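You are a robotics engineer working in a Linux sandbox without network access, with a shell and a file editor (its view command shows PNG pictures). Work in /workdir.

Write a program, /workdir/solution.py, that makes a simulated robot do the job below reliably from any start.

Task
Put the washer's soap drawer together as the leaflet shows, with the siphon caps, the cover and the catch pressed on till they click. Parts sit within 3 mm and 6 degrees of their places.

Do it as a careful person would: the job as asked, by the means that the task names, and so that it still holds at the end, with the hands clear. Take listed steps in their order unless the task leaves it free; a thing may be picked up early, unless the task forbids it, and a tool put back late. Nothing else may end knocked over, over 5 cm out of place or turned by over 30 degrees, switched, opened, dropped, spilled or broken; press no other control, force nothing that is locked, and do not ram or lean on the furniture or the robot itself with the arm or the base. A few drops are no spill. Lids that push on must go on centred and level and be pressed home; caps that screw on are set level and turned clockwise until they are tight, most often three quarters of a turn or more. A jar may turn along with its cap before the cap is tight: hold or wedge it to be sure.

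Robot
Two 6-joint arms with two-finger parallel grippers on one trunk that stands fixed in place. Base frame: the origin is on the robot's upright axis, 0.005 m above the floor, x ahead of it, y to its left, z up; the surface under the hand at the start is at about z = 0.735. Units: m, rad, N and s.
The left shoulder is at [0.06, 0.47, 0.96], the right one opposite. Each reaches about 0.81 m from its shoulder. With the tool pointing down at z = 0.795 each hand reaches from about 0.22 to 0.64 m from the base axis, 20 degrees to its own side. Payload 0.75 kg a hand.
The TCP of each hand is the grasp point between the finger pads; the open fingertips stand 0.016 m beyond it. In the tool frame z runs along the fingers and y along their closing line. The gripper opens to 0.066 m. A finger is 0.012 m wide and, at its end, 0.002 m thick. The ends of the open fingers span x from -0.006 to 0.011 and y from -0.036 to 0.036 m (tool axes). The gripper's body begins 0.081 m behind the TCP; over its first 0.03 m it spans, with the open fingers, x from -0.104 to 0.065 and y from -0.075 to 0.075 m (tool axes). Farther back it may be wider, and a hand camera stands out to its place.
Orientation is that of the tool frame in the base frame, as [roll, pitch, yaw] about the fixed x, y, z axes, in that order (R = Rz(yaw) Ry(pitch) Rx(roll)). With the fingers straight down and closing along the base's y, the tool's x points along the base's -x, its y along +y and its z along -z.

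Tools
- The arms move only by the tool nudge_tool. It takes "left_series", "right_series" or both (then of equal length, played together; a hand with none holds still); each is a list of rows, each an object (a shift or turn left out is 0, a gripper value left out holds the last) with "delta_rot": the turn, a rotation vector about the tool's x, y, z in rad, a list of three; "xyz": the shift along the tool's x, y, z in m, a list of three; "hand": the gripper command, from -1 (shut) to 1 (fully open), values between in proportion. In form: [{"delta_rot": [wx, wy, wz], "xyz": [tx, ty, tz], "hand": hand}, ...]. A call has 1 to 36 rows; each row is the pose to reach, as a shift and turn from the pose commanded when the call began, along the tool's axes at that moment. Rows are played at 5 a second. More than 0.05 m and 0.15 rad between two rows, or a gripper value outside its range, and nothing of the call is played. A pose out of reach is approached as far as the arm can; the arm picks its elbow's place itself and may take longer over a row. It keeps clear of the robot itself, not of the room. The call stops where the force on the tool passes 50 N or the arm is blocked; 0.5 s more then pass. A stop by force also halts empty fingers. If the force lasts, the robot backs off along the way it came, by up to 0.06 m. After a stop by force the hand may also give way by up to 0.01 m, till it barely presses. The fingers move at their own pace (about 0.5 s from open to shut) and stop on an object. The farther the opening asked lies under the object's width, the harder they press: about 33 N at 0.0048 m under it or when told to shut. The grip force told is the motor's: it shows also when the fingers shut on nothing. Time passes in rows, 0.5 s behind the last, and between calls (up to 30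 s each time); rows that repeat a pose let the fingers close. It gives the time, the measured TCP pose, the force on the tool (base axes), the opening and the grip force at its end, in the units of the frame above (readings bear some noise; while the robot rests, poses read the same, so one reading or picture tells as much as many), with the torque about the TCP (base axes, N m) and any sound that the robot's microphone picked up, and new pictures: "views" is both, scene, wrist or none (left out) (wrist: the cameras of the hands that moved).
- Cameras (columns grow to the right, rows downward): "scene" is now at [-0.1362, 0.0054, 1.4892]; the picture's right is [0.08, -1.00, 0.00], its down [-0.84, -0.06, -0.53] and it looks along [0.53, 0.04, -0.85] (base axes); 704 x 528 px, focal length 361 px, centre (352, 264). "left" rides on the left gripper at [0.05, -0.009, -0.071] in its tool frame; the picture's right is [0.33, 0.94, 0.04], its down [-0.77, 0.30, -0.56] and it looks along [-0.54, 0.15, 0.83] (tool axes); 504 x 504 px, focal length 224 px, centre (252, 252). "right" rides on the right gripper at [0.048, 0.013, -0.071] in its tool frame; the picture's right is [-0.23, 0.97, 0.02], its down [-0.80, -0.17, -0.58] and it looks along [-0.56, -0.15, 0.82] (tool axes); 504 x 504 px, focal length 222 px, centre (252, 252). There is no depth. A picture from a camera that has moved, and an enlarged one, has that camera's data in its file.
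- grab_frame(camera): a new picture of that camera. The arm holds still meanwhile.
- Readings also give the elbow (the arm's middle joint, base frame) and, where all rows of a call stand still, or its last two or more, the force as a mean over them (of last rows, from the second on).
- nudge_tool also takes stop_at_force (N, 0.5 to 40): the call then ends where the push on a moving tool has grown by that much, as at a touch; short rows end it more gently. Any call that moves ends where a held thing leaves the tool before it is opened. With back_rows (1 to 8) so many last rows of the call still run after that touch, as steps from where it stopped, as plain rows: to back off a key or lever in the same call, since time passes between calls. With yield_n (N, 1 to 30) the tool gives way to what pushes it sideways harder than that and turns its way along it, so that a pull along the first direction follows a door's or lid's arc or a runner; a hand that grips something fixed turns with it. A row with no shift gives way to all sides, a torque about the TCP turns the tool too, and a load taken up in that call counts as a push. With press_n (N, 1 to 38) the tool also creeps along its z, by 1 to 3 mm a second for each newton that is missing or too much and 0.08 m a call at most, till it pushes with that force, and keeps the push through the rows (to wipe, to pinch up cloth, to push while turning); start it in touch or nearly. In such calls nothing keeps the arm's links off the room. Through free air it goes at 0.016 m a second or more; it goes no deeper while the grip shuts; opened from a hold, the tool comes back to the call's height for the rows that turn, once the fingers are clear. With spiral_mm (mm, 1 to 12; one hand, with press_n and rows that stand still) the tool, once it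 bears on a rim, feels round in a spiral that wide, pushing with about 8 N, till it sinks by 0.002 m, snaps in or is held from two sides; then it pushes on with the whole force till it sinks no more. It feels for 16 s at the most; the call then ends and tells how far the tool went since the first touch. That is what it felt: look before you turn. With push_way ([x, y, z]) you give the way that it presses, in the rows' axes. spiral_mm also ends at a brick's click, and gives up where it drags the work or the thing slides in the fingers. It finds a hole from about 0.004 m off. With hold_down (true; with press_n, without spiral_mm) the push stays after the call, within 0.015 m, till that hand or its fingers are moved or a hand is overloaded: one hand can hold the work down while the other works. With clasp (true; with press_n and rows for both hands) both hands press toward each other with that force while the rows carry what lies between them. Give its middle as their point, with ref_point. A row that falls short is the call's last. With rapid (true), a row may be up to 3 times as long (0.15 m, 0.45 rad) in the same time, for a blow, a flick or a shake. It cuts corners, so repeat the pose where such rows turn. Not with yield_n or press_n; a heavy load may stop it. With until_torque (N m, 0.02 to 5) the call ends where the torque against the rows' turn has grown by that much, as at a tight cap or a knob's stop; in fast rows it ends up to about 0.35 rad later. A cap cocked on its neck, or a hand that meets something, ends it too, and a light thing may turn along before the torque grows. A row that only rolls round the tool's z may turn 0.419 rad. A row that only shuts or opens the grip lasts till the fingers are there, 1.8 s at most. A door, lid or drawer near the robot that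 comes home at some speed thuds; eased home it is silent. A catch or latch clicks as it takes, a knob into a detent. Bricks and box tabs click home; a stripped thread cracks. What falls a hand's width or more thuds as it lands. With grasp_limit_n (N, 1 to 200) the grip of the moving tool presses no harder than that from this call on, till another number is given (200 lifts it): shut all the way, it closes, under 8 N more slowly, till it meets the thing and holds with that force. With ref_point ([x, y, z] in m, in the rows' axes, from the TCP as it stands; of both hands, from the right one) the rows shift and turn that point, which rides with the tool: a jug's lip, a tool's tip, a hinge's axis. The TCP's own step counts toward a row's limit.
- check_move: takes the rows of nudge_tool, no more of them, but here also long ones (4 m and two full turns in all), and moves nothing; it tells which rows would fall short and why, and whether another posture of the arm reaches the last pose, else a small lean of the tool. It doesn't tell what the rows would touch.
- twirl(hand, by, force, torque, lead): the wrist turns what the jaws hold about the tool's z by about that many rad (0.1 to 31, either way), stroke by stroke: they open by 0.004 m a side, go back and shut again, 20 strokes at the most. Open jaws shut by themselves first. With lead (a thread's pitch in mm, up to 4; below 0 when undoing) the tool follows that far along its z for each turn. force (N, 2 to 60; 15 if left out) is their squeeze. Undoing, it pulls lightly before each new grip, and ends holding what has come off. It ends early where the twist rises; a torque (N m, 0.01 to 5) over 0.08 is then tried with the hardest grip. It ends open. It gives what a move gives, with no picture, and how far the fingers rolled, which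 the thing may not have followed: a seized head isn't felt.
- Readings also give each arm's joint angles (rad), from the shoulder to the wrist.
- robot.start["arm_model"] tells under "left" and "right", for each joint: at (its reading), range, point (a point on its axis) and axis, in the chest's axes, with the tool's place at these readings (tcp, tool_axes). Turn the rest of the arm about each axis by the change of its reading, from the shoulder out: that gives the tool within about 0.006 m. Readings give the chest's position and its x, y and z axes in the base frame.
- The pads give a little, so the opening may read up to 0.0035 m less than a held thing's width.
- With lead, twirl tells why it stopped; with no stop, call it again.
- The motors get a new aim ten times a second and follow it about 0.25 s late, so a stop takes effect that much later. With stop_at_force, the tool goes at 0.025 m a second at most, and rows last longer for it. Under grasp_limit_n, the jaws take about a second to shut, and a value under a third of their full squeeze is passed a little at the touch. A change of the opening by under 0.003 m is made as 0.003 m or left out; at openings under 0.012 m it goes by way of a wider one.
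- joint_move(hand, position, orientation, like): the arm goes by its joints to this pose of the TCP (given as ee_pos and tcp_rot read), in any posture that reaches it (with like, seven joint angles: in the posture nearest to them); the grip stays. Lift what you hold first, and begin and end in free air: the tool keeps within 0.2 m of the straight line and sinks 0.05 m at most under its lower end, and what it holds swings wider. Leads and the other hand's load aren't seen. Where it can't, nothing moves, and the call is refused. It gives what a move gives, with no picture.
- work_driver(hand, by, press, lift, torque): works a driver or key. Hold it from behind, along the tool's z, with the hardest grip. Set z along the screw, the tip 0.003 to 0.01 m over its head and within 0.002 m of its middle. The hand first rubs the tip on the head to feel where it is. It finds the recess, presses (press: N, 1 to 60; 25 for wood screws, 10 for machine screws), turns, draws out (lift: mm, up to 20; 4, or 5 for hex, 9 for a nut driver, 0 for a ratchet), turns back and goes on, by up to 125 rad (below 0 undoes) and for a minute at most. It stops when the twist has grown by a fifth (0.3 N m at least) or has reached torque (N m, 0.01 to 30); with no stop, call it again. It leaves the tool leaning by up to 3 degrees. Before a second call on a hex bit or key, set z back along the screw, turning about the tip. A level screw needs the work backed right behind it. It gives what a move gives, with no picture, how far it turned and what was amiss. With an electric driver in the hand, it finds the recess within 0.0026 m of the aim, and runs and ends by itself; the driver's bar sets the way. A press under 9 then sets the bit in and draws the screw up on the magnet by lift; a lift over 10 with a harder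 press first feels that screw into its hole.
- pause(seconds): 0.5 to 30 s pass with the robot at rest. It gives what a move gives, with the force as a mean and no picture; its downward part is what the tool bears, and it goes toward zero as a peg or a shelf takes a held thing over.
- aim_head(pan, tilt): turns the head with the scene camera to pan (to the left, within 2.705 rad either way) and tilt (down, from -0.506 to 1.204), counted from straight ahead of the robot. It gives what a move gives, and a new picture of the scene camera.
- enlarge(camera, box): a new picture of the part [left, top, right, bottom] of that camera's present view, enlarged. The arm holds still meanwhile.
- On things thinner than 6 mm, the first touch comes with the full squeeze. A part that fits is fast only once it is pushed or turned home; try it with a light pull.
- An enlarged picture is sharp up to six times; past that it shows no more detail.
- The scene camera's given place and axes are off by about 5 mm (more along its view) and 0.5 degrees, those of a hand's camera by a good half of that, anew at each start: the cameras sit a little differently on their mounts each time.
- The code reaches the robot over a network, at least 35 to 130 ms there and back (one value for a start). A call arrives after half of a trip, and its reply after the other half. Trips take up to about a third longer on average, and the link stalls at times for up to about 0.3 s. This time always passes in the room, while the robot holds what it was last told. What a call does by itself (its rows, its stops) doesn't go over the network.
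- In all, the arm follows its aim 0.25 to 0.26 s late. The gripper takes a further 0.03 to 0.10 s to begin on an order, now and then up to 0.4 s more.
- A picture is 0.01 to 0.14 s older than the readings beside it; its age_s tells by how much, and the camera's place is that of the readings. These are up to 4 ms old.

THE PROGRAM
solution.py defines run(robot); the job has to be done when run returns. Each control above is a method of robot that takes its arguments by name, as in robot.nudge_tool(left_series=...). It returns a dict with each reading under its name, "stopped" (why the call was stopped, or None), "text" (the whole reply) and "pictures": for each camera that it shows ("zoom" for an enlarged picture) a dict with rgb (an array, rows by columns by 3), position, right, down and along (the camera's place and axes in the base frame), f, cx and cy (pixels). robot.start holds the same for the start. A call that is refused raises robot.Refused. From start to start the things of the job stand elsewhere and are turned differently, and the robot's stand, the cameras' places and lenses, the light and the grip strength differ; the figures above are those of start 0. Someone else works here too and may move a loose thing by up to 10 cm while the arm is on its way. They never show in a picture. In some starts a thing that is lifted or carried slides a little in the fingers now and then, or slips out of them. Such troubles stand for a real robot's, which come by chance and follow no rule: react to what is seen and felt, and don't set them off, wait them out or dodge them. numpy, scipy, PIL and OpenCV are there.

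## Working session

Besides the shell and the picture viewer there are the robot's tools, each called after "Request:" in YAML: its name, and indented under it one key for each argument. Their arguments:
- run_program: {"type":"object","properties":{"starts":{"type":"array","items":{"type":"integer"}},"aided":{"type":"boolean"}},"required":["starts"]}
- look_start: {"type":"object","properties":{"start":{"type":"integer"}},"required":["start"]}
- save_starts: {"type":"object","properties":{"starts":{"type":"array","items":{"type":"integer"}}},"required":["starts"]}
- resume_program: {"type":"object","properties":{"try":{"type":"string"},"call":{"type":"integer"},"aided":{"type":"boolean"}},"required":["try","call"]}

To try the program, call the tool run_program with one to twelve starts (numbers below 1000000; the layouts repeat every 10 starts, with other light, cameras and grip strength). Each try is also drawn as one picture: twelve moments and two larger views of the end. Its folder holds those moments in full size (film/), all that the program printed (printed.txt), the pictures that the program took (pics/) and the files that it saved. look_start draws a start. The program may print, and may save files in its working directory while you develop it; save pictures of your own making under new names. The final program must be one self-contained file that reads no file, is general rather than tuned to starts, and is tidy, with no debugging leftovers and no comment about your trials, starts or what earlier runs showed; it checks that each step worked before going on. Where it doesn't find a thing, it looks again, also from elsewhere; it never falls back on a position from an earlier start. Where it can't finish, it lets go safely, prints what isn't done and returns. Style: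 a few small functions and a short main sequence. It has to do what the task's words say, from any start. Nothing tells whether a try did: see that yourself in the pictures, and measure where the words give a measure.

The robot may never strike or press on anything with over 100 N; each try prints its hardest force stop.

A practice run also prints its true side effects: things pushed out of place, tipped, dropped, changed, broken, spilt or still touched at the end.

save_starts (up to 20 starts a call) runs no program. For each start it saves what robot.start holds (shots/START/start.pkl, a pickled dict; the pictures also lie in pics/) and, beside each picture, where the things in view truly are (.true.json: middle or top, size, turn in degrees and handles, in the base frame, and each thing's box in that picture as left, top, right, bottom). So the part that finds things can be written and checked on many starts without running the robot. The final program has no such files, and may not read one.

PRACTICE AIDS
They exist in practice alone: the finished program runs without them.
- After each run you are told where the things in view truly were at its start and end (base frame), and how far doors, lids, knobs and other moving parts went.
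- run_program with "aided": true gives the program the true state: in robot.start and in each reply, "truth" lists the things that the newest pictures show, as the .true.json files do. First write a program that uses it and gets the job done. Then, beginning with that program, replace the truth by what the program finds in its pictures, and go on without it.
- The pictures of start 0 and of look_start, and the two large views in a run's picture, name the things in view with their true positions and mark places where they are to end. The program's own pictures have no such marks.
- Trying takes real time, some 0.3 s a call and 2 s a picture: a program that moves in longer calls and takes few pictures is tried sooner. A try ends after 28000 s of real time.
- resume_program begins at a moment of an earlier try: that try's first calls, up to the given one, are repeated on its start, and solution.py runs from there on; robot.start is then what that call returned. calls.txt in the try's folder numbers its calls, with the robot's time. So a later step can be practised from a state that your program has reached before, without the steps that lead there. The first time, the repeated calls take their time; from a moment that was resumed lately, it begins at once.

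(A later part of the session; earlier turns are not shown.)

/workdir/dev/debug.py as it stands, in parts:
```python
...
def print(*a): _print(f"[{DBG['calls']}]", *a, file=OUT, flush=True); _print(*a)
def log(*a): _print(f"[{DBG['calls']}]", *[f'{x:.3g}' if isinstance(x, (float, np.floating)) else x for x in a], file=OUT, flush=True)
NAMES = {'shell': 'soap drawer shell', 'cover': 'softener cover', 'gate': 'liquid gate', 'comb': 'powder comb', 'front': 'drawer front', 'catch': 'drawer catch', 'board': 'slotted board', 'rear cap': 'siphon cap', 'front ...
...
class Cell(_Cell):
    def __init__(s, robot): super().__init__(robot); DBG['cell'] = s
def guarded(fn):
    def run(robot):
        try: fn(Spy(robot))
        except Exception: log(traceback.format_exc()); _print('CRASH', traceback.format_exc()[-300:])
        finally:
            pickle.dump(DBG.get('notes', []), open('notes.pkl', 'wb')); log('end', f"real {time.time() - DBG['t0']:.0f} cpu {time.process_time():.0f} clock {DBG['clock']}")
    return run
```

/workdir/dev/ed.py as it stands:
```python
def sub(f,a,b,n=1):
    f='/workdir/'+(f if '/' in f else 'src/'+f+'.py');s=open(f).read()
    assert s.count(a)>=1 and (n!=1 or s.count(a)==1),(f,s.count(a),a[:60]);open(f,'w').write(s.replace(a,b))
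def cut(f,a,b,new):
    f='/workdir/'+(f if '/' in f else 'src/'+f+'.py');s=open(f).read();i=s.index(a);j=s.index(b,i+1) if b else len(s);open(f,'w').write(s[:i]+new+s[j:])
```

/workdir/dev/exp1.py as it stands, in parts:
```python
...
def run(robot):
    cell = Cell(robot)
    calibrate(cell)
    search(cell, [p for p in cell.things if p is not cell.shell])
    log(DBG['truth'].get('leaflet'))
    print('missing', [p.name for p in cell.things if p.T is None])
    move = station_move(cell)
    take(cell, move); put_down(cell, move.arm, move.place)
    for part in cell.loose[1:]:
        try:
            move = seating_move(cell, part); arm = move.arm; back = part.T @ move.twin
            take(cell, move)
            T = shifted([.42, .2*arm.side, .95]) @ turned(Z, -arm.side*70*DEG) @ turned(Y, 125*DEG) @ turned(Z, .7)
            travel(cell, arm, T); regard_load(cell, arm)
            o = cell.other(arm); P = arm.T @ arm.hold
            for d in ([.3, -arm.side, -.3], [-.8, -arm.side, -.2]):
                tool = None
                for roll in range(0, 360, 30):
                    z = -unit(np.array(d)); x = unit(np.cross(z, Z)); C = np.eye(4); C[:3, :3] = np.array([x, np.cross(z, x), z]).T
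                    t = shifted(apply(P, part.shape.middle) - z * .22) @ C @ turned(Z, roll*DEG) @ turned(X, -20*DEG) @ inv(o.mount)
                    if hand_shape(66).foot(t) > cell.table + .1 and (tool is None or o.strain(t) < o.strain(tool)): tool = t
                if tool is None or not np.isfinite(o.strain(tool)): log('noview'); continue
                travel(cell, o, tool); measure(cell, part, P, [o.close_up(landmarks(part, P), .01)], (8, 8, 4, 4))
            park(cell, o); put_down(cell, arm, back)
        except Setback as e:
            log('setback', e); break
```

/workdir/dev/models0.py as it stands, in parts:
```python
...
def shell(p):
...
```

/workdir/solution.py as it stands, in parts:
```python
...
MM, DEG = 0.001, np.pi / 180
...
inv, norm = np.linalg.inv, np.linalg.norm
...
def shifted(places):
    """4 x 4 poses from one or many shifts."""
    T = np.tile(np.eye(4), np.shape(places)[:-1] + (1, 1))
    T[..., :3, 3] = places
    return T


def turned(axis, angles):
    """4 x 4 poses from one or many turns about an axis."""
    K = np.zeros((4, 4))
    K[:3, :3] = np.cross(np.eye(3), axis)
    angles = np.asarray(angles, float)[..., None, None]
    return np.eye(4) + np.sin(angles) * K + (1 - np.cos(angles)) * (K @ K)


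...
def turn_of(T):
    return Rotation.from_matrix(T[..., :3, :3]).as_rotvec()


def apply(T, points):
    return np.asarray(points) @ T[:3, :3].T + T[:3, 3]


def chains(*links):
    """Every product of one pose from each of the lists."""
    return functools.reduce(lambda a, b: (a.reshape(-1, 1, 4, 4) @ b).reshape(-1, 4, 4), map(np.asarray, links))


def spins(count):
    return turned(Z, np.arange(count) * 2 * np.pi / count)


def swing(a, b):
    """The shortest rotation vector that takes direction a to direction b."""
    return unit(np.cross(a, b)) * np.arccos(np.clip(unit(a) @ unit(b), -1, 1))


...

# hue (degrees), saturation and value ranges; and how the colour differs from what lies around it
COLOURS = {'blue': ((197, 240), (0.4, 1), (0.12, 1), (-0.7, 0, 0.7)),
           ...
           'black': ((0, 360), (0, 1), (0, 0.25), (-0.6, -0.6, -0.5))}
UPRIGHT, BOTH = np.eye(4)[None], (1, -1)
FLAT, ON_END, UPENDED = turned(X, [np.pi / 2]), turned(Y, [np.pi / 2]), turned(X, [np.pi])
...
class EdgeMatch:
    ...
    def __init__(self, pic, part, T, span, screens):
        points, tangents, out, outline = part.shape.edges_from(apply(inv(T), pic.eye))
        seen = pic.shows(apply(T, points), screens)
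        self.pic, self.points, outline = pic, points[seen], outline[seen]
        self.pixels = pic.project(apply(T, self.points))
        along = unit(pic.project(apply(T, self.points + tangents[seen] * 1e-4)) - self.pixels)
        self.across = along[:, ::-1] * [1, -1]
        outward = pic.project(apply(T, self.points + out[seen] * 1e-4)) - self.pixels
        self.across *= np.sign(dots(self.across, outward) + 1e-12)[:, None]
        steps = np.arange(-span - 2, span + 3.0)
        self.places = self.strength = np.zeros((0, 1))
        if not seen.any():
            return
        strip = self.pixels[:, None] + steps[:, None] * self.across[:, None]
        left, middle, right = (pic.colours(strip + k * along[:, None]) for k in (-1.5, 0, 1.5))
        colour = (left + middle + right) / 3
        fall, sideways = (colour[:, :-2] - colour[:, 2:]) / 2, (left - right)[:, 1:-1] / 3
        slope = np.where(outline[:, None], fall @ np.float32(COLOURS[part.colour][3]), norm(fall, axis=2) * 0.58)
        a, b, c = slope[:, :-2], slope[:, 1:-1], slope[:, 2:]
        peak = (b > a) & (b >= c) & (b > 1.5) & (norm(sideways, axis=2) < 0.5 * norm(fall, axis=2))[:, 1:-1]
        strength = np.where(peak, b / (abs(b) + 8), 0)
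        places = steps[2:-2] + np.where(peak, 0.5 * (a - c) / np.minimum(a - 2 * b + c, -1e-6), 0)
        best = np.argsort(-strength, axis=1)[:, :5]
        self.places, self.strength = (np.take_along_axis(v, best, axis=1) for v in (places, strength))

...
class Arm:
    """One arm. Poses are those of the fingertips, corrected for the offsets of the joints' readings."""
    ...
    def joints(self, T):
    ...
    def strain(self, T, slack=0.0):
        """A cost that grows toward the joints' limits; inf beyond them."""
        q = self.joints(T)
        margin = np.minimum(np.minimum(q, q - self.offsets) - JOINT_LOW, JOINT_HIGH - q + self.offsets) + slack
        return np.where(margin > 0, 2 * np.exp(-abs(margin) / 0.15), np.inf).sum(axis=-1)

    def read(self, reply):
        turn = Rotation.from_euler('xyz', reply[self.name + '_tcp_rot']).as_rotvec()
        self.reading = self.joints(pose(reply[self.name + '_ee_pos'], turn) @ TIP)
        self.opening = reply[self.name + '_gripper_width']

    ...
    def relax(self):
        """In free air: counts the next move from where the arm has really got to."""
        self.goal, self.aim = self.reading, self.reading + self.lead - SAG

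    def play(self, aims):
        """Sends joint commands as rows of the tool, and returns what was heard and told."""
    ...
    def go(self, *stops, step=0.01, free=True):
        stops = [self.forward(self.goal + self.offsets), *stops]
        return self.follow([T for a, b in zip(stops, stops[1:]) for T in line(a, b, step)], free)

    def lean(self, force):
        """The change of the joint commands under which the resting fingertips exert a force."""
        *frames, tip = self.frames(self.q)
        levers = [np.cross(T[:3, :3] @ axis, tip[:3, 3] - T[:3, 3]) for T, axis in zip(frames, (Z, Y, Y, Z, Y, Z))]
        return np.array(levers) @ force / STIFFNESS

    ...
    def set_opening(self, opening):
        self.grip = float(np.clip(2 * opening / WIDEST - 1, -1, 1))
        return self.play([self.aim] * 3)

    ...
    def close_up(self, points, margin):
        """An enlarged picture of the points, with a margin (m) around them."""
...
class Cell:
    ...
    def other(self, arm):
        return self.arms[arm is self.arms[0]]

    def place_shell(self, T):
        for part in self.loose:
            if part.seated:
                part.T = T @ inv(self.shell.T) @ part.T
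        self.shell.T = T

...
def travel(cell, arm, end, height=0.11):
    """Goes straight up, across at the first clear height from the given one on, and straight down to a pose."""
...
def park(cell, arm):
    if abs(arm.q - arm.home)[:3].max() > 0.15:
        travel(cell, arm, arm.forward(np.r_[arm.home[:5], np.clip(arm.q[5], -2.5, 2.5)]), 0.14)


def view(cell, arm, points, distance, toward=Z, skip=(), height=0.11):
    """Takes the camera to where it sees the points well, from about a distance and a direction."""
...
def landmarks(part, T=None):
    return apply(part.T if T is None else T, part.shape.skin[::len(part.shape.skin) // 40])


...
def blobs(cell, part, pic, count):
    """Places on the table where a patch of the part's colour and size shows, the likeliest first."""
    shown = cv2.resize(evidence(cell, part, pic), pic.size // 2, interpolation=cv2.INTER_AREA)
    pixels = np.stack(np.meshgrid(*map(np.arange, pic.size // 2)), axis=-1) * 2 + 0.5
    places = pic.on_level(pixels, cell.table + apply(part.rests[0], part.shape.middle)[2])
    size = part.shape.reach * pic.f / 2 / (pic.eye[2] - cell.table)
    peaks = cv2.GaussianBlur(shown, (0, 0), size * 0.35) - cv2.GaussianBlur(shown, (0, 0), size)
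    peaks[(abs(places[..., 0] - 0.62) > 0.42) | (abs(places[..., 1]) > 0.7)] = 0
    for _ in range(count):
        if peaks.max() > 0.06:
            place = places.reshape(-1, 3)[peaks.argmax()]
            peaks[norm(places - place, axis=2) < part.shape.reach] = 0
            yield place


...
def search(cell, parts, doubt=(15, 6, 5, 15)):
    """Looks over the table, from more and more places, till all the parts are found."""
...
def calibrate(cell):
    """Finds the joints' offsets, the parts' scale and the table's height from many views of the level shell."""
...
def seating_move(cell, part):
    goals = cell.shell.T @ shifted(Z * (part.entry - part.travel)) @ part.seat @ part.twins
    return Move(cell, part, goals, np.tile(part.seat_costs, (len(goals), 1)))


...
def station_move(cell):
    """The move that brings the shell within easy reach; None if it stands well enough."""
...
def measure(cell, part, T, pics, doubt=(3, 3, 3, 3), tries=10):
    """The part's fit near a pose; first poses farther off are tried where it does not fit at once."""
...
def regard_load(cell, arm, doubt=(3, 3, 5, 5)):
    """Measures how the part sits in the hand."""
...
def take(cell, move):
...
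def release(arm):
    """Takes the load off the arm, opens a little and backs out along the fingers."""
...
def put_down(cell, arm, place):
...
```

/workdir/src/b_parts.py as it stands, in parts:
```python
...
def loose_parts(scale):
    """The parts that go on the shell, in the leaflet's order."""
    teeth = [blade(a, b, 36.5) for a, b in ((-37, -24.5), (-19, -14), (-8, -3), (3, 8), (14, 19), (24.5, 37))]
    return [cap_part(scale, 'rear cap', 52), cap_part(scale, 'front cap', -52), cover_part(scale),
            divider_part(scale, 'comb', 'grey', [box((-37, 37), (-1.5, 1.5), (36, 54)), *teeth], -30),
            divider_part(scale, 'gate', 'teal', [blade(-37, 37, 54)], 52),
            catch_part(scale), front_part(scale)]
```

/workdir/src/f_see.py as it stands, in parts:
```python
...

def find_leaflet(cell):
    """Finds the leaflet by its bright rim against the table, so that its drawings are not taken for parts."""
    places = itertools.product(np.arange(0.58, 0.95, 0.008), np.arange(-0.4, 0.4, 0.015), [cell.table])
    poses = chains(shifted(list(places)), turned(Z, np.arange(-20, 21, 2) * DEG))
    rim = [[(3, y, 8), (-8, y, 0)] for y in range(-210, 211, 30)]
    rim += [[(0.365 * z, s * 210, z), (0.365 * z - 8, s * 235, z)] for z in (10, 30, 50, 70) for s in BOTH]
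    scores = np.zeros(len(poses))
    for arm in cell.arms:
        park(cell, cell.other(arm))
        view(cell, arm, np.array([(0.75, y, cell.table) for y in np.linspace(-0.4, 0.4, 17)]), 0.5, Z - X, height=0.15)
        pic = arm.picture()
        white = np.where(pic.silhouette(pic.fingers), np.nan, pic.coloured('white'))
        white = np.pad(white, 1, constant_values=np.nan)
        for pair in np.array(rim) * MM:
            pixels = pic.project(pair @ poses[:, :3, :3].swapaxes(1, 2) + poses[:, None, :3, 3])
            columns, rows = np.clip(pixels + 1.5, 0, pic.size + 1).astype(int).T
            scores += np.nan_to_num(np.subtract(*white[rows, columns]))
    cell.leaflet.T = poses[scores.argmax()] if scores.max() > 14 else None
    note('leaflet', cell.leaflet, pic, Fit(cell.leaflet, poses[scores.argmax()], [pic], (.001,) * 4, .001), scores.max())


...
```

View /tmp/s.png

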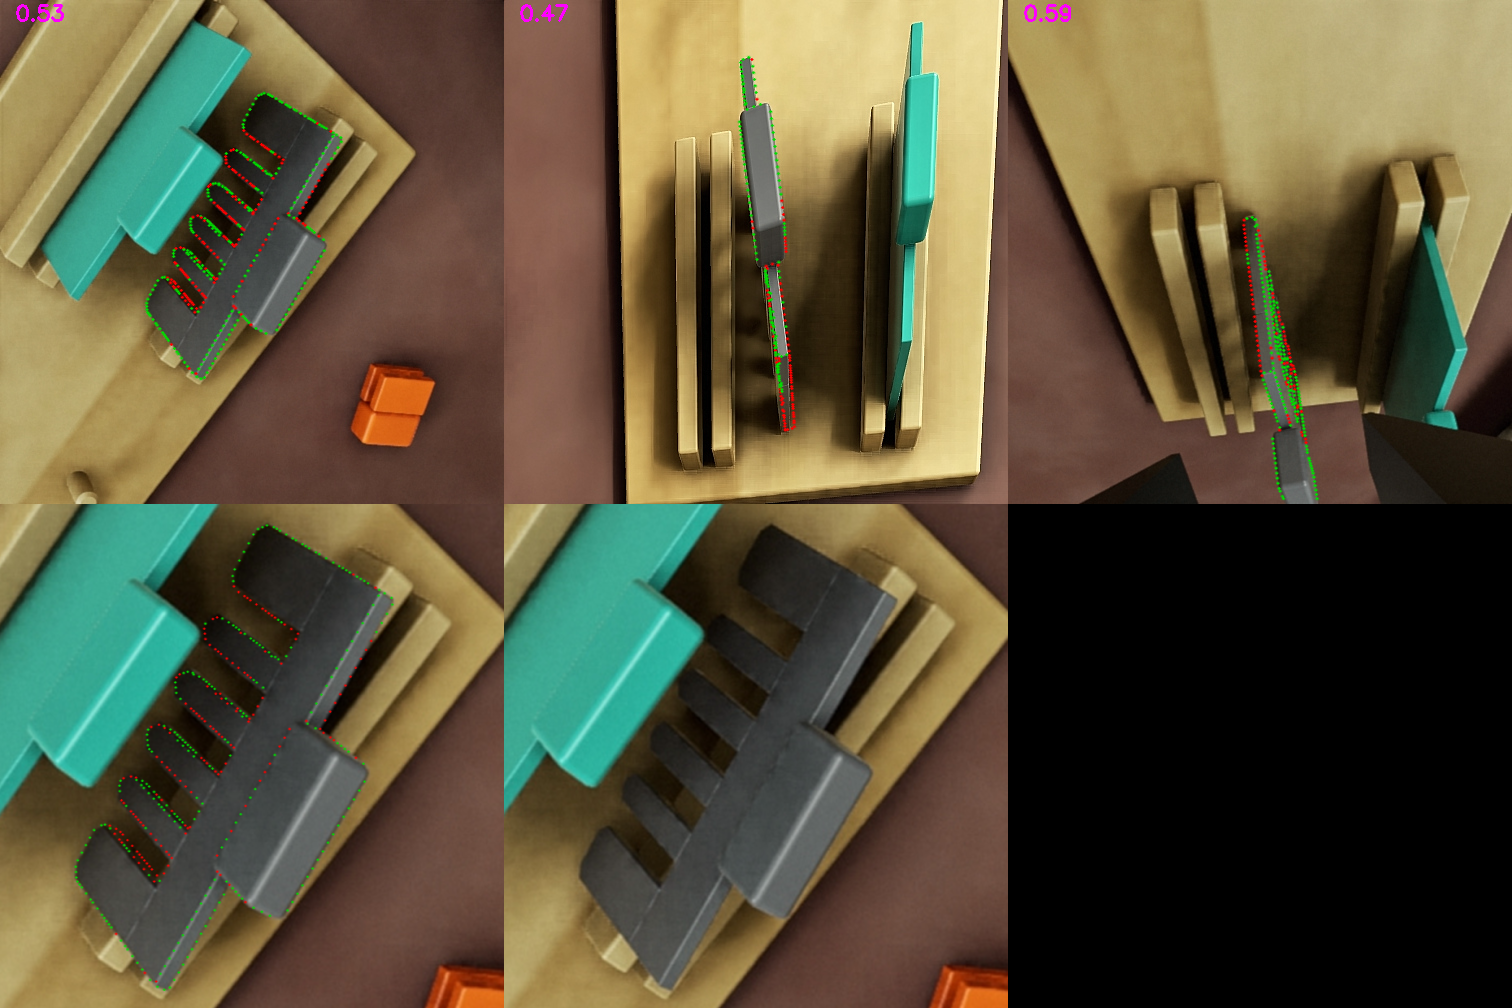

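```bash
cd /workdir && python3 - <<'E'
exec(open('dev/ed.py').read())
cut('b_parts',"# hue (degrees)","UPRIGHT, BOTH","""# hue (degrees), saturation and value ranges; and the ways in which the colour differs from what lies around it
COLOURS = {'blue': ((197, 240), (0.4, 1), (0.12, 1), [(-0.7, 0, 0.7)]),
           'teal': ((145, 190), (0.25, 1), (0.1, 1), [(-0.7, 0.7, 0)]),
           'orange': ((10, 38), (0.76, 1), (0.4, 1), [(0.7, 0, -0.7)]),
           'wood': ((33, 62), (0.27, 0.7), (0.45, 1), [(0.3, 0.7, 0)]),
           'grey': ((0, 360), (0, 0.24), (0.1, 0.6), [(-1.3, 0, 1.3), (-0.3, -0.3, -0.2), (0, 0, 0.6)]),
           'white': ((0, 360), (0, 0.28), (0.35, 1), [(0, 0.5, 0.5)]),
           'black': ((0, 360), (0, 1), (0, 0.25), [(-0.6, -0.6, -0.5)])}
""")
sub('c_fit',"        slope = np.where(outline[:, None], fall @ np.float32(COLOURS[part.colour][3]), norm(fall, axis=2) * 0.58)\n",
"""        tinted = (fall @ np.float32(COLOURS[part.colour][3]).T).max(axis=2)
        slope = np.where(outline[:, None], tinted, norm(fall, axis=2) * 0.58)
""")
sub('b_parts',"((-37, -24.5), (-19, -14), (-8, -3), (3, 8), (14, 19), (24.5, 37))","((-37, -24), (-19.5, -13.5), (-8.5, -2.5), (2.5, 8.5), (13.5, 19.5), (24, 37))")
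sub('dev/exp1.py',"    search(cell, [p for p in cell.things if p is not cell.shell])\n    log(DBG['truth'].get('leaflet'))\n","    find_leaflet(cell)\n    search(cell, [p for p in cell.things if p not in (cell.shell, cell.leaflet)])\n")
sub('dev/exp1.py',"cell.loose[1:]","cell.loose[3:]")
sub('dev/exp1.py',"    move = station_move(cell)\n    take(cell, move); put_down(cell, move.arm, move.place)\n","")
sub('dev/exp1.py',"""            T = shifted([.42, .2*arm.side, .95]) @ turned(Z, -arm.side*70*DEG) @ turned(Y, 125*DEG) @ turned(Z, .7)
            travel(cell, arm, T); regard_load(cell, arm)
            o = cell.other(arm); P = arm.T @ arm.hold
            for d in ([.3, -arm.side, -.3], [-.8, -arm.side, -.2]):
""","""            o = cell.other(arm)
            for spin in (-2.2, -1.3, .9, 1.8):
                T = shifted([.36, .1*arm.side, .95]) @ turned(Z, -arm.side*55*DEG) @ turned(Y, 125*DEG) @ turned(Z, spin)
                travel(cell, arm, T); regard_load(cell, arm); P = arm.T @ arm.hold; d = [.1, -arm.side, 0]
""")
sub('dev/exp1.py',"z * .22)","z * .26)")
E
cat src/*.py dev/debug.py dev/exp1.py > solution.py; python3 -c "import ast;ast.parse(open('solution.py').read())"
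```

```text
(no output)
```

Request:
run_program:
  starts: [0]
  aided: true

```text
start 0: the program ran to its end; ended at 192 s after 89 calls; force stops 0; side effects: sd comb is still touched; picture: runs/014_start0/film.png
truly, at the start (base frame, m): soap drawer shell middle [0.507, 0.119, 0.765], turned 96.0 degrees; liquid gate middle [0.471, -0.077, 0.779], turned 112.0 degrees; powder comb middle [0.505, -0.063, 0.779], turned 121.0 degrees; drawer front middle [0.575, 0.392, 0.774], turned -178.0 degrees; siphon cap middle [0.614, -0.292, 0.746], turned -49.0 degrees; siphon cap middle [0.71, -0.248, 0.746], turned -24.0 degrees; softener cover middle [0.507, 0.27, 0.748], turned -92.0 degrees; drawer catch middle [0.611, -0.035, 0.741], turned 48.0 degrees; slotted board middle [0.511, -0.102, 0.748], turned -68.0 degrees
truly, at the end (base frame, m): soap drawer shell middle [0.507, 0.119, 0.765], turned 96.0 degrees; liquid gate middle [0.471, -0.077, 0.779], turned 112.0 degrees; powder comb middle [0.505, -0.062, 0.8], turned 121.0 degrees; drawer front middle [0.575, 0.392, 0.774], turned -178.0 degrees; siphon cap middle [0.614, -0.292, 0.746], turned -49.0 degrees; siphon cap middle [0.71, -0.248, 0.746], turned -24.0 degrees; softener cover middle [0.507, 0.27, 0.748], turned -92.0 degrees; drawer catch middle [0.611, -0.035, 0.741], turned 48.0 degrees; slotted board middle [0.511, -0.102, 0.748], turned -68.0 degrees; leaflet middle [0.859, 0.008, 0.878], turned -92.0 degrees
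missing []
```

```bash
cd /workdir && cat runs/014_start0/out.txt | grep -v sighting | cut -c1-200
```

```text
[4] #1 identify shell 0.64/959 err[ -1   1 -15] yaw 96/96 tilt 2/0 0.945
[5] #2 identify shell 0.33/855 err[ 308 -222   15] yaw -90/96 tilt 6/0 0.753
[6] #3 identify shell 0.22/639 err[ 285 -167   20] yaw -1/96 tilt 6/0 0.868
[8] #4 fingers  0.78/114  [ 3.42  0.94 -5.93]
[24] #12 fingers  0.84/128  [-1.08  0.1   3.14]
[38] calibrated  [ 0.68 -0.07 -0.01 -0.41 -1.68 -0.1  -0.1   0.08 -0.21  1.07  0.45 -1.47] [0.96 0.51 0.12 0.73 1.69] [0.69 0.23 2.14 1.23 0.62 1.12 0.92 0.81 2.64 0.86 0.73 0.29 0.9  0.91]
[45] #20 leaflet leaflet 0.09/150 err[ 0  8 -1] yaw -2/-92 tilt 0/0 44
[49] #21 identify board 0.75/366 err[4 3 0] yaw -67/-68 tilt 0/0 0.712
[50] #22 identify front 0.37/182 err[ 412 -894    4] yaw -174/-178 tilt 3/0 0.869
[51] #23 identify front 0.39/180 err[ 512 -762    0] yaw -91/-178 tilt 4/0 0.997
[52] #24 identify front 0.21/177 err[  545 -1080     3] yaw -82/-178 tilt 1/0 0.996
[53] #25 identify cover 0.81/116 err[ 0  4 -1] yaw -91/-92 tilt 0/0 0.923
[54] #26 identify comb 0.67/404 err[3 3 0] yaw -59/121 tilt 0/0 0.864
[55] #27 identify gate 0.74/149 err[ 3  3 -1] yaw -68/112 tilt 0/0 0.973
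[56] #28 identify rear cap 0.63/109 err[ 6  3 -1] yaw 39/-24 tilt 84/85 0.917
[57] #29 identify rear cap 0.71/65 err[ 9 -1 -4] yaw 5/-49 tilt 85/85 0.916
[58] #30 identify front cap 0.63/109 err[ 6  3 -1] yaw 56/-24 tilt 84/85 0.893
[59] #31 identify front cap 0.63/110 err[ 6  3 -1] yaw 56/-24 tilt 84/85 0.895
[60] #32 identify front cap 0.63/107 err[ 6  3 -1] yaw 50/-24 tilt 84/85 0.925
[61] #33 identify catch 0.72/161 err[3 3 1] yaw 51/48 tilt 96/90 0.945
[65] #34 identify front 0.32/180 err[ 508 -758    1] yaw -84/-178 tilt 1/0 0.997
[66] #35 identify front 0.36/159 err[ 504 -735    2] yaw -84/-178 tilt 1/0 0.997
[76] #36 identify front 0.37/153 err[415 -55   2] yaw -84/-178 tilt 1/0 0.984
[77] #37 identify front 0.89/248 err[-1  4  0] yaw -178/-178 tilt 1/0 0.919
[77] missing []
[77] plan comb left 3.6 8 [(0, 0, 1, 2.5, 45, array([ 0.51, -0.06])), (1, 0, 1, 1.1, 45, array([0.54, 0.09]))] 0
[80] #38 measure comb 0.80/195 err[ 2  3 -2] yaw -59/121 tilt 0/0 moved [-0.86 -0.44 -1.48] [-0.17 -0.11  0.32]
[82] #39 measure comb 0.82/305 err[2 3 0] yaw -59/121 tilt 1/0 moved [-0.02  0.4   1.92] [ 0.72  0.49 -0.16]
[86] at grasp comb [-0.57 -0.35  0.18]
[87] closed comb 6.5 7.67
[89] #40 measure comb 0.82/294 err[2 3 0] yaw -59/121 tilt 1/0 moved [-0.28  1.   -0.08] [ 0.04 -0.23  0.08]
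[89] setback the left arm has no clear way
[89] end real 122 cpu 20 clock 192.4
```

```bash
cd /workdir && python3 - <<'E'
exec(open('dev/ed.py').read())
sub('f_see',"(abs(places[..., 0] - 0.62) > 0.42)","(abs(places[..., 0] - 0.53) > 0.34)")
E
cat > dev/exp2.py <<'E'
def offset(cell, part, T, twin):
    D = inv(cell.shell.T @ part.seat) @ T @ inv(twin)
    return np.r_[D[:3, 3] / MM, (turn_of(D) if len(part.twins) < 5 else swing(Z, D[:3, 2])) / DEG]
def sight(cell, arm, doubt=(3, 3, 1, 2)):
    part, T = arm.load, arm.T @ arm.hold
    pics = [arm.close_up(landmarks(part, T), 0.02), arm.close_up(landmarks(cell.shell), 0.01)]
    arm.hold = inv(arm.T) @ measure(cell, part, T, pics[:1]).T
    cell.place_shell(measure(cell, cell.shell, cell.shell.T, pics, doubt).T)
    return pics[0]
def observe(cell, o, part, T, twin, own=None):
    pics = [o.close_up(landmarks(part, T), 0.025), o.close_up(landmarks(cell.shell), 0.01)]
    fix = cell.shell.T @ inv(measure(cell, cell.shell, cell.shell.T, pics, (5, 5, 1, 1)).T)
    pics[0].T = fix @ pics[0].T
    f = measure(cell, part, T, pics[:1] + ([own] if own else []), (3, 6, 3, 3)); log('   OBSERVED', offset(cell, part, f.T, twin)); return f.T
def true_rel(cell, part):
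    s = DBG['truth']['soap drawer shell'][0]; t = min(DBG['truth'][NAMES[part.name]], key=lambda t: norm(np.array(t['centre']) - apply(cell.shell.T @ part.seat, part.shape.middle)))
    return 'TRUE', (turned(Z, -s['yaw'] * DEG)[:3, :3] @ (np.array(t['centre']) - s['centre'])) / MM, 'model', (apply(part.seat, part.shape.middle) - cell.shell.shape.middle) / MM, t['foot_top_z'], s['foot_top_z'], t['tilt']
def force(arm): return np.array(DBG['last'][arm.name + '_ft_force'])
def insert(cell, move):
    arm, part = move.arm, move.part; o = cell.other(arm)
    twin = min(part.twins, key=lambda W: norm(turn_of(inv(move.place) @ cell.shell.T @ W)))
    def tool(h): return cell.shell.T @ shifted(Z * h) @ part.seat @ twin @ inv(arm.hold)
    def show(w): log('  ', w, offset(cell, part, arm.T @ arm.hold, twin), 'F', force(arm))
    travel(cell, arm, tool(part.entry + 0.03), 0.03)
    sight(cell, arm, (6, 4, 1, 3)); show('hover')
    arm.go(tool(part.entry + 0.014)); show('14')
    try: view(cell, o, landmarks(part, arm.T @ arm.hold), 0.2, np.array([0, o.side, 1]), [part]); seen = True
    except Setback as e: log(e); seen = False
    for attempt in range(4):
        own = sight(cell, arm); show('seen')
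        if seen: observe(cell, o, part, arm.T @ arm.hold, twin, own)
        for h in (0.008, 0.004, 0.002): arm.go(tool(part.entry + h), step=0.002); show(f'{h}')
        arm.go(tool(part.entry - 0.006), step=0.002, free=False); show('-6')
        if offset(cell, part, arm.T @ arm.hold, twin)[2] * MM < part.entry - 0.0035: break
        arm.go(tool(part.entry + 0.02)); arm.go(tool(part.entry + 0.014))
    own = sight(cell, arm); show('seen')
    for h in np.arange(part.entry - 0.011, -0.008, -0.005):
        arm.go(tool(h), step=0.002, free=False); show(f'{h / MM:.0f}')
        if offset(cell, part, arm.T @ arm.hold, twin)[2] * MM > h + 0.007: break
    own = sight(cell, arm); show('seen')
    release(arm)
    if seen: part.T = observe(cell, o, part, part.T, twin)
    log(*true_rel(cell, part)); part.seated = True
    if part.clicks:
        top = apply(part.T, part.shape.high * Z)
        tools = chains([shifted(top)], spins(24), turned(Y, [np.pi]))
        T = tools[(arm.strain(tools) + 0.05 * abs(arm.joints(tools) - arm.q).sum(axis=1)).argmin()]
        arm.set_opening(0); travel(cell, arm, shifted(Z * 0.025) @ T, 0.05)
        arm.go(shifted(Z * 0.01) @ T); arm.go(shifted(-Z * 0.002) @ T, step=0.002, free=False)
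        base, q = arm.aim, arm.reading
        for f in (5, 10, 15, 20, 25, 30, 35):
            told = arm.play([base + arm.reading - q + arm.lean(-Z * f)] * 2) if 0 else arm.play([base + arm.lean(-Z * f)] * 2)
            log('   press', f, (arm.T[:3, 3] - top) / MM, turn_of(arm.T @ inv(T)) / DEG, force(arm))
            if 'click' in told: break
        arm.play(np.linspace(arm.aim, base, 4)); arm.go(shifted(Z * 0.04) @ T)
        if seen: part.T = observe(cell, o, part, part.T, twin)
        log(*true_rel(cell, part))
    park(cell, o)
@guarded
def run(robot):
    cell = Cell(robot)
    calibrate(cell)
    find_leaflet(cell)
    search(cell, [p for p in cell.things if p not in (cell.shell, cell.leaflet)])
    print('missing', [p.name for p in cell.things if p.T is None])
    move = station_move(cell)
    if move: take(cell, move); put_down(cell, move.arm, move.place)
    for part in cell.loose:
        while True:
            move = seating_move(cell, part)
            take(cell, move)
            if move.final: break
            put_down(cell, move.arm, move.place)
        insert(cell, move)
    for arm in cell.arms: park(cell, arm)
E
cat src/*.py dev/debug.py dev/exp2.py > solution.py; python3 -c "import ast;ast.parse(open('solution.py').read())"
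```

```text
(no output)
```

Request:
run_program:
  starts: [0]
  aided: true

```text
start 0: the program ran to its end; ended at 295 s after 142 calls; force stops 1, the hardest at 50 N; side effects: none; picture: runs/015_start0/film.png
truly, at the start (base frame, m): soap drawer shell middle [0.507, 0.119, 0.765], turned 96.0 degrees; liquid gate middle [0.471, -0.077, 0.779], turned 112.0 degrees; powder comb middle [0.505, -0.063, 0.779], turned 121.0 degrees; drawer front middle [0.575, 0.392, 0.774], turned -178.0 degrees; siphon cap middle [0.614, -0.292, 0.746], turned -49.0 degrees; siphon cap middle [0.71, -0.248, 0.746], turned -24.0 degrees; softener cover middle [0.507, 0.27, 0.748], turned -92.0 degrees; drawer catch middle [0.611, -0.035, 0.741], turned 48.0 degrees; slotted board middle [0.511, -0.102, 0.748], turned -68.0 degrees
truly, at the end (base frame, m): soap drawer shell middle [0.323, -0.002, 0.765], turned 156.0 degrees; liquid gate middle [0.471, -0.077, 0.779], turned 112.0 degrees; powder comb middle [0.505, -0.063, 0.779], turned 121.0 degrees; drawer front middle [0.575, 0.392, 0.774], turned -178.0 degrees; siphon cap middle [0.269, -0.031, 0.764], turned -45.0 degrees; siphon cap middle [0.71, -0.248, 0.746], turned -24.0 degrees; softener cover middle [0.507, 0.27, 0.748], turned -92.0 degrees; drawer catch middle [0.611, -0.035, 0.741], turned 48.0 degrees; slotted board middle [0.511, -0.102, 0.748], turned -68.0 degrees
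missing []
CRASH y
    raise Setback(f"the {self.name} arm stopped: {reply['stopped']}")
<run_path>.Setback: the right arm stopped: stopped in row 6 (right hand): the force on the tool passed its limit at 50 N (the readings are from after the stop) (hand on the other arm); the commanded pose is now the measured one
```

```bash
cd /workdir && sed -n '/missing/,$p' runs/015_start0/out.txt | cut -c1-170
```

```text
[75] missing []
[75] station  113 [(np.float64(5.2), array([ 0.33, -0.08]), -173), (np.float64(5.3), array([ 0.33, -0.  ]), 156), (np.float64(5.3), array([ 0.33, -0.05]), -173)]
[75] plan shell left 5.96 4 [(0, 7, 1, 0.4, 0, array([0.51, 0.12])), (1, 7, 1, 5.6, 0, array([ 0.33, -0.  ]))] 0
[79] #32 measure shell 0.86/537 err[2 4 0] yaw 97/96 tilt 1/0 moved [0.26 0.32 0.51] [ 0.29 -0.42  0.02]
[81] #33 measure shell 0.83/460 err[2 4 0] yaw 96/96 tilt 1/0 moved [-0.41  0.09  0.11] [ 0.04 -0.01 -0.09]
[85] at grasp shell [-0.83  0.28  0.45]
[86] closed shell 2.3 2.88
[88] #34 measure shell 0.84/366 err[1 3 1] yaw 97/96 tilt 1/1 moved [ 0.71 -0.07  0.46] [-0.08 -0.05  0.05]
[90] #35 measure shell 0.83/364 err[2 2 0] yaw 157/156 tilt 1/1 moved [-0.1   0.08 -0.02] [0.13 0.23 0.01]
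[92] down  [-0.09  0.31 -0.44]
[95] plan rear cap right 4.51 52 [(0, 7, 0, 3.3, 42, array([ 0.64, -0.29])), (1, 7, 0, 1.2, 44, array([ 0.27, -0.03]))] 0
[100] #36 measure rear cap 0.81/107 err[3 5 0] yaw -11/-49 tilt 84/85 moved [-5.84  6.18  5.63] [-0.5   1.88 -1.22]
[102] #37 measure rear cap 0.75/107 err[4 4 0] yaw -1/-49 tilt 84/85 moved [ 0.16 -0.29  0.36] [-1.1  -0.15 -0.05]
[106] at grasp rear cap [-0.26 -0.16  0.06]
[107] closed rear cap 23 24.9
[109] #38 measure rear cap 0.71/106 err[4 4 0] yaw 77/-52 tilt 84/85 moved [0.04 0.04 0.32] [ 1.22  0.08 -0.52]
[112] #39 measure rear cap 0.73/106 err[2 2 1] yaw -24/-45 tilt 0/1 moved [ 0.14 -0.12  0.07] [ 0.37  0.56 -0.6 ]
[112] #40 measure shell 0.84/404 err[2 1 1] yaw 157/156 tilt 0/0 moved [ 0.08 -0.58  1.73] [-0.05  0.33  0.08]
[112]    hover [-0.15  1.13 59.39 -0.02  0.2   0.  ] F [0.7 1.7 3.1]
[113]    14 [-0.06  1.06 46.63  0.27  0.11 -0.  ] F [-3.2 -5.7  1.9]
[117] #41 measure rear cap 0.75/108 err[2 1 1] yaw -24/-45 tilt 0/1 moved [-0.08  0.04 -0.04] [-0.14 -0.26 -0.25]
[117] #42 measure shell 0.83/423 err[2 1 1] yaw 157/156 tilt 0/0 moved [-0.13  0.03  0.05] [-0.06  0.01  0.04]
[117]    seen [-0.17  1.04 46.5   0.24  0.39 -0.  ] F [-4.2 -5.1  1.2]
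[119] #43 measure shell 0.87/728 err[ 3  3 -1] yaw 157/156 tilt 1/0 moved [ 0.47  1.69 -1.72] [ 0.3  -0.71  0.06]
[119] #44 measure rear cap 0.75/178 err[2 1 1] yaw -24/-45 tilt 1/1 moved [-0.08  0.05 -0.02] [-0.29 -0.53 -0.22]
[119]    OBSERVED [-0.31  1.05 46.48  0.29  0.99 -0.  ]
[120]    0.008 [-0.5  -0.47 42.69 -0.26  0.11  0.  ] F [-4.9 -6.6  1.7]
[121]    0.004 [-0.18  0.48 35.86  0.19 -0.04  0.  ] F [-3.8 -2.8  2.4]
[122]    0.002 [-0.06 -0.72 35.27 -0.13  0.01  0.  ] F [ 4.4  4.1 -0.5]
[123]    -6 [ 0.46  0.83 28.73  0.12 -0.15  0.  ] F [-0.7 -0.9  1.7]
[125] #45 measure rear cap 0.66/94 err[2 1 2] yaw -23/-45 tilt 0/0 moved [-0.16  0.1  -0.04] [-0.24 -0.2   0.46]
[125] #46 measure shell 0.79/405 err[2 1 1] yaw 157/156 tilt 0/0 moved [-0.09 -0.15  0.29] [-0.01 -0.06  0.02]
[125]    seen [ 0.53  0.67 28.45  0.28  0.07 -0.  ] F [-0.7 -0.9  1.7]
[126]    23 [-0.24  0.26 24.14  0.16  0.08 -0.  ] F [-0.6 -0.7  1.3]
[127]    18 [-0.19 -0.84 20.44  0.    0.07 -0.  ] F [0.  0.9 2.3]
[128]    13 [ 0.14  0.46 15.11  0.37 -0.14  0.  ] F [-3.9 -3.   3.2]
[129]    8 [-0.05  0.38  9.39  0.29 -0.08  0.  ] F [-3.8 -4.1  2. ]
[130]    3 [-0.05  0.69  4.97  0.26 -0.13  0.  ] F [-3.6 -4.6  2.5]
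[131]    -2 [ 0.06 -0.16  2.37  0.31 -0.3   0.  ] F [-3.3 -5.   4.9]
[132]    -7 [ 0.13 -2.51  2.31 -0.   -0.59  0.  ] F [-1.2 -3.4 10.1]
[134] #47 measure rear cap 0.48/20 err[2 2 1] yaw -20/-45 tilt 1/0 moved [-0.5   0.29 -0.23] [ 1.05 -0.48  3.22]
[134] #48 measure shell 0.77/312 err[2 2 1] yaw 157/156 tilt 0/0 moved [1.09 1.77 0.21] [0.04 0.12 0.06]
[134]    seen [ 1.01 -1.    1.78 -1.13 -0.46  0.  ] F [-1.2 -3.4 10.1]
[139] #49 measure shell 0.87/765 err[ 2  3 -1] yaw 157/156 tilt 1/0 moved [ 0.04  1.3  -2.22] [ 0.22 -0.79  0.04]
[139] #50 measure rear cap 0.75/75 err[3 1 1] yaw -20/-45 tilt 0/0 moved [ 0.91 -0.55 -0.51] [-1.15 -0.01 -0.11]
[139]    OBSERVED [-0.11 -0.26  1.47 -0.12 -0.11  0.  ]
[139] TRUE [37.54 48.46 -1.  ] model [37.66 48.46 -2.88] [0.742, 0.786] [0.735, 0.794] 0
[142] TOLD ['stops so far: 1, the hardest at 50 N', 'stopped in row 6 (right hand): the force on the tool passed its limit at 50 N (the readings are from after the stop) 
[142] Traceback (most recent call last):
  File "solution.py", line 1182, in run
    try: fn(Spy(robot))
         ~~^^^^^^^^^^^^
  File "solution.py", line 1260, in run
    insert(cell, move)
    ~~~~~~^^^^^^^^^^^^
  File "solution.py", line 1235, in insert
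    arm.go(shifted(Z * 0.01) @ T); arm.go(shifted(-Z * 0.002) @ T, step=0.002, free=False)
    ~~~~~~^^^^^^^^^^^^^^^^^^^^^^^
  File "solution.py", line 608, in go
    return self.follow([T for a, b in zip(stops, stops[1:]) for T in line(a, b, step)], free)
           ~~~~~~~~~~~^^^^^^^^^^^^^^^^^^^^^^^^^^^^^^^^^^^^^^^^^^^^^^^^^^^^^^^^^^^^^^^^^^^^^^^
  File "solution.py", line 601, in follow
    told = self.play(aims)
  File "solution.py", line 591, in play
    raise Setback(f"the {self.name} arm stopped: {reply['stopped']}")
<run_path>.Setback: the right arm stopped: stopped in row 6 (right hand): the force on the tool passed its limit at 50 N (the readings are from after the stop) (hand on t

[142] end real 190 cpu 21 clock 294.9
```

```bash
cd /workdir && python3 - <<'E'
exec(open('dev/ed.py').read())
f='dev/exp2.py'
cut(f,"    try: view(cell, o,","    for attempt","    seen = False\n")
sub(f,"    log(*true_rel(cell, part)); part.seated = True","    look(); part.seated = True")
sub(f,"        log(*true_rel(cell, part))\n","        look()\n")
sub(f,"    travel(cell, arm, tool(part.entry + 0.03), 0.03)\n","""    def look():
        pics = [arm.close_up(landmarks(part), 0.02), arm.close_up(landmarks(cell.shell), 0.01)]
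        cell.place_shell(measure(cell, cell.shell, cell.shell.T, pics, (3, 3, 1, 2)).T); part.T = measure(cell, part, part.T, pics[:1]).T
        log('   LOOK', offset(cell, part, part.T, twin), *true_rel(cell, part))
    travel(cell, arm, tool(part.entry + 0.03), 0.03)
""")
sub('dev/debug.py',"def guarded(fn):","""_follow = Arm.follow
def follow(s, path, free=True):
    l0, q0, g0 = s.lead, s.reading, s.goal; told = _follow(s, path, False)
    DBG.setdefault('moves', []).append((s.name, free, len(path), l0, s.lead, q0, g0, s.goal, s.reading))
    if free: s.relax()
    return told
Arm.follow = follow
def guarded(fn):""")
sub('dev/debug.py',"open('notes.pkl', 'wb'));","open('notes.pkl', 'wb')); pickle.dump(DBG.get('moves', []), open('moves.pkl', 'wb'));")
E
cat src/*.py dev/debug.py dev/exp2.py > solution.py; python3 -c "import ast;ast.parse(open('solution.py').read())"
```

```text
(no output)
```

Request:
run_program:
  starts: [0]
  aided: true

```text
start 0: the program ran to its end; ended at 369 s after 213 calls; force stops 0; side effects: none; picture: runs/016_start0/film.png
truly, at the start (base frame, m): soap drawer shell middle [0.507, 0.119, 0.765], turned 96.0 degrees; liquid gate middle [0.471, -0.077, 0.779], turned 112.0 degrees; powder comb middle [0.505, -0.063, 0.779], turned 121.0 degrees; drawer front middle [0.575, 0.392, 0.774], turned -178.0 degrees; siphon cap middle [0.614, -0.292, 0.746], turned -49.0 degrees; siphon cap middle [0.71, -0.248, 0.746], turned -24.0 degrees; softener cover middle [0.507, 0.27, 0.748], turned -92.0 degrees; drawer catch middle [0.611, -0.035, 0.741], turned 48.0 degrees; slotted board middle [0.511, -0.102, 0.748], turned -68.0 degrees
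truly, at the end (base frame, m): soap drawer shell middle [0.327, 0.004, 0.765], turned 156.0 degrees; liquid gate middle [0.471, -0.077, 0.779], turned 112.0 degrees; powder comb middle [0.505, -0.063, 0.779], turned 121.0 degrees; drawer front middle [0.575, 0.392, 0.774], turned -178.0 degrees; siphon cap middle [0.273, -0.025, 0.763], turned -50.0 degrees; siphon cap middle [0.314, 0.066, 0.763], turned 174.0 degrees; softener cover middle [0.507, 0.27, 0.748], turned -92.0 degrees; slotted board middle [0.511, -0.102, 0.748], turned -68.0 degrees
missing []
CRASH p.r_[arm.home[:5], np.clip(arm.q[5], -2.5, 2.5)]), 0.14)
    ~~~~~~^^^^^^^^^^^^^^^^^^^^^^^^^^^^^^^^^^^^^^^^^^^^^^^^^^^^^^^^^^^^^^^^^^^^^^^^^^^^^^^^^
  File "solution.py", line 720, in travel
    raise Setback(f'the {arm.name} arm has no clear way')
<run_path>.Setback: the right arm has no clear way
```

```bash
cd /workdir && sed -n '/LOOK/,$p' runs/016_start0/out.txt | grep -v 'measure shell' | cut -c1-150
```

```text
[144]    LOOK [ 1.11 -0.42  1.76 -0.18 -0.46  0.  ] TRUE [37.94 47.54 -1.  ] model [37.63 48.42 -2.88] [0.742, 0.786] [0.735, 0.794] 0
[149]    press 5 [-0.39  1.19  0.44] [ 0.13 -0.4  -0.1 ] [ 0.3  0.8 16.5]
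[150]    press 10 [-0.29  1.09  0.44] [ 0.13 -0.4  -0.1 ] [-0.2 -1.4 17.4]
[151]    press 15 [-0.26  1.24  0.27] [ 0.3  -0.51 -0.1 ] [ 0.   2.4 24.2]
[152]    press 20 [-0.26  1.24  0.27] [ 0.3  -0.51 -0.1 ] [-0.1 -0.5 26.2]
[153] TOLD ['heard: snap'] None
[153]    press 25 [-0.46  0.94 -0.53] [ 0.3  -0.51 -0.1 ] [-0.4 -2.  31.5]
[154]    press 30 [-0.46  0.84 -0.53] [ 0.3  -0.51 -0.1 ] [ 0.1 -0.8 34.6]
[155]    press 35 [-0.37 -0.14 -0.47] [ 0.01 -0.4  -0.1 ] [-2.2 -4.7 43.9]
[159] #57 measure rear cap 0.70/63 err[1 1 0] yaw -20/-50 tilt 0/0 moved [ 0.32 -0.95 -1.75] [-0.31 -0.76 -0.  ]
[159]    LOOK [ 0.12  0.31  0.01 -0.2   0.36  0.  ] TRUE [37.94 47.54 -2.  ] model [37.63 48.42 -2.88] [0.741, 0.785] [0.735, 0.794] 0
[159] plan front cap right 4.54 39 [(0, 4, 0, 3.5, 56, array([ 0.74, -0.23])), (1, 4, 0, 1.1, 30, array([0.31, 0.07]))] 0
[163] #58 measure front cap 0.62/49 err[5 7 1] yaw 25/-24 tilt 87/85 moved [-4.89 -1.31  6.14] [ 1.03  0.45 -1.11]
[165] #59 measure front cap 0.59/49 err[5 7 1] yaw 9/-24 tilt 87/85 moved [-0.4  -0.28  0.15] [ 0.87  0.3  -0.53]
[169] at grasp front cap [ 1.17 -0.01 -0.19]
[170] closed front cap 23 24.9
[172] #60 measure front cap 0.57/37 err[5 6 1] yaw 56/-22 tilt 84/85 moved [0.48 0.64 0.3 ] [-4.6   0.25  1.72]
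[176] #61 measure front cap 0.56/37 err[1 1 0] yaw -174/175 tilt 2/1 moved [-0.12 -0.53  0.25] [-1.33  0.48 -0.68]
[176]    hover [-4.6   0.73 64.47  1.74  1.42 -0.  ] F [0.1 1.3 1.8]
[177]    14 [-0.51  1.92 44.6   0.38 -0.06  0.  ] F [ 3.5 11.7 -2.4]
[179] #63 measure front cap 0.57/37 err[1 1 0] yaw -175/175 tilt 1/1 moved [ 0.02 -0.33  0.16] [-0.86 -0.06 -0.65]
[179]    seen [-0.79  2.24 44.54  1.13  0.29 -0.  ] F [ 3.5 11.7 -2.4]
[180]    0.008 [-0.67 -0.1  40.99 -0.09 -0.09  0.  ] F [ 2.7 10.4 -3.2]
[181]    0.004 [-0.04 -2.67 41.77 -0.63  0.09  0.  ] F [-0.5 -2.6  1.8]
[182]    0.002 [ 0.41  2.61 33.67  0.52 -0.07  0.  ] F [-0.6 -0.4  2.5]
[183]    -6 [-0.24  1.95 25.34  0.62 -0.03  0.  ] F [-2.3 -5.4  1.1]
[185] #65 measure front cap 0.56/37 err[1 1 0] yaw -174/177 tilt 1/2 moved [ 0.05 -0.26  0.19] [-0.74 -0.08 -0.77]
[185]    seen [-0.79  2.04 25.54  1.28  0.31 -0.  ] F [-2.3 -5.4  1.1]
[186]    23 [-1.24 -0.48 21.04  0.32  0.08 -0.  ] F [ 3.3 10.7 -2.4]
[187]    18 [-1.   -0.61 17.55  0.14 -0.01  0.  ] F [-0.3 -0.2  2.3]
[188]    13 [-1.05 -1.06 13.76 -0.09 -0.01  0.  ] F [0.5 1.2 2.4]
[189]    8 [-1.06 -0.85  7.72  0.03 -0.03  0.  ] F [-0.4 -0.9  2.1]
[190]    3 [-0.71 -1.14  5.32 -0.08 -0.03  0.  ] F [-1.3 -2.6  6.4]
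[191]    -2 [-0.71 -1.14  5.32 -0.08 -0.03  0.  ] F [-1.  -3.6  7.5]
[193] #67 measure front cap 0.56/37 err[1 1 1] yaw -174/177 tilt 1/3 moved [ 0.08  0.23 -0.1 ] [ 0.65 -0.2  -0.22]
[193]    seen [-0.78  0.37  5.14 -0.66 -0.14  0.  ] F [-1.  -3.6  7.5]
[198] #70 measure front cap 0.65/48 err[1 2 0] yaw -174/174 tilt 1/0 moved [ 0.11  0.86 -3.96] [-0.84 -0.5   0.03]
[198]    LOOK [-0.68  0.07  1.42  0.    0.73 -0.  ] TRUE [ 36.69 -50.44  -1.  ] model [ 37.63 -51.3   -2.88] [0.742, 0.786] [0.735, 0.794] 0
[203]    press 5 [0.17 0.72 1.41] [ 0.32 -0.18  0.09] [-3.1 -8.3  8.4]
[204]    press 10 [0.12 0.78 1.38] [0.21 0.02 0.02] [-3.  -7.8 12.9]
[205]    press 15 [0.13 0.93 1.3 ] [0.42 0.   0.02] [ 2.8  6.9 19.9]
[206] TOLD ['heard: snap'] None
[206]    press 20 [0.44 0.44 0.1 ] [0.41 0.   0.03] [ 3.6  9.4 25.4]
[207]    press 25 [0.56 0.3  0.2 ] [ 0.27 -0.08  0.03] [ 5.4  8.6 29.6]
[208]    press 30 [0.56 0.24 0.21] [ 0.44 -0.04 -0.03] [ 1.8  4.5 32.9]
[209]    press 35 [0.66 0.11 0.2 ] [ 0.32 -0.05 -0.03] [-3.3 -7.  36.5]
[213] #72 measure front cap 0.56/64 err[1 1 0] yaw -170/174 tilt 1/0 moved [-0.52  0.31 -1.13] [ 0.47 -0.06  4.01]
[213]    LOOK [-0.02 -0.19  0.3  -0.49  0.58  0.  ] TRUE [ 37.09 -51.35  -2.  ] model [ 37.63 -51.3   -2.88] [0.741, 0.785] [0.735, 0.794] 0
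[213] plan cover left 0.824 20 [(0, 7, 1, 0.1, 1, array([0.51, 0.28])), (1, 7, 1, 0.7, 0, array([0.29, 0.02]))] 0
[213] Traceback (most recent call last):
  File "solution.py", line 1189, in run
    try: fn(Spy(robot))
         ~~^^^^^^^^^^^^
  File "solution.py", line 1267, in run
    take(cell, move)
    ~~~~^^^^^^^^^^^^
  File "solution.py", line 1100, in take
    park(cell, cell.other(arm))
    ~~~~^^^^^^^^^^^^^^^^^^^^^^^
  File "solution.py", line 725, in park
    travel(cell, arm, arm.forward(np.r_[arm.home[:5], np.clip(arm.q[5], -2.5, 2.5)]), 0.14)
    ~~~~~~^^^^^^^^^^^^^^^^^^^^^^^^^^^^^^^^^^^^^^^^^^^^^^^^^^^^^^^^^^^^^^^^^^^^^^^^^^^^^^^^^
  File "solution.py", line 720, in travel
    raise Setback(f'the {arm.name} arm has no clear way')
<run_path>.Setback: the right arm has no clear way

[213] end real 261 cpu 27 clock 369.3
```

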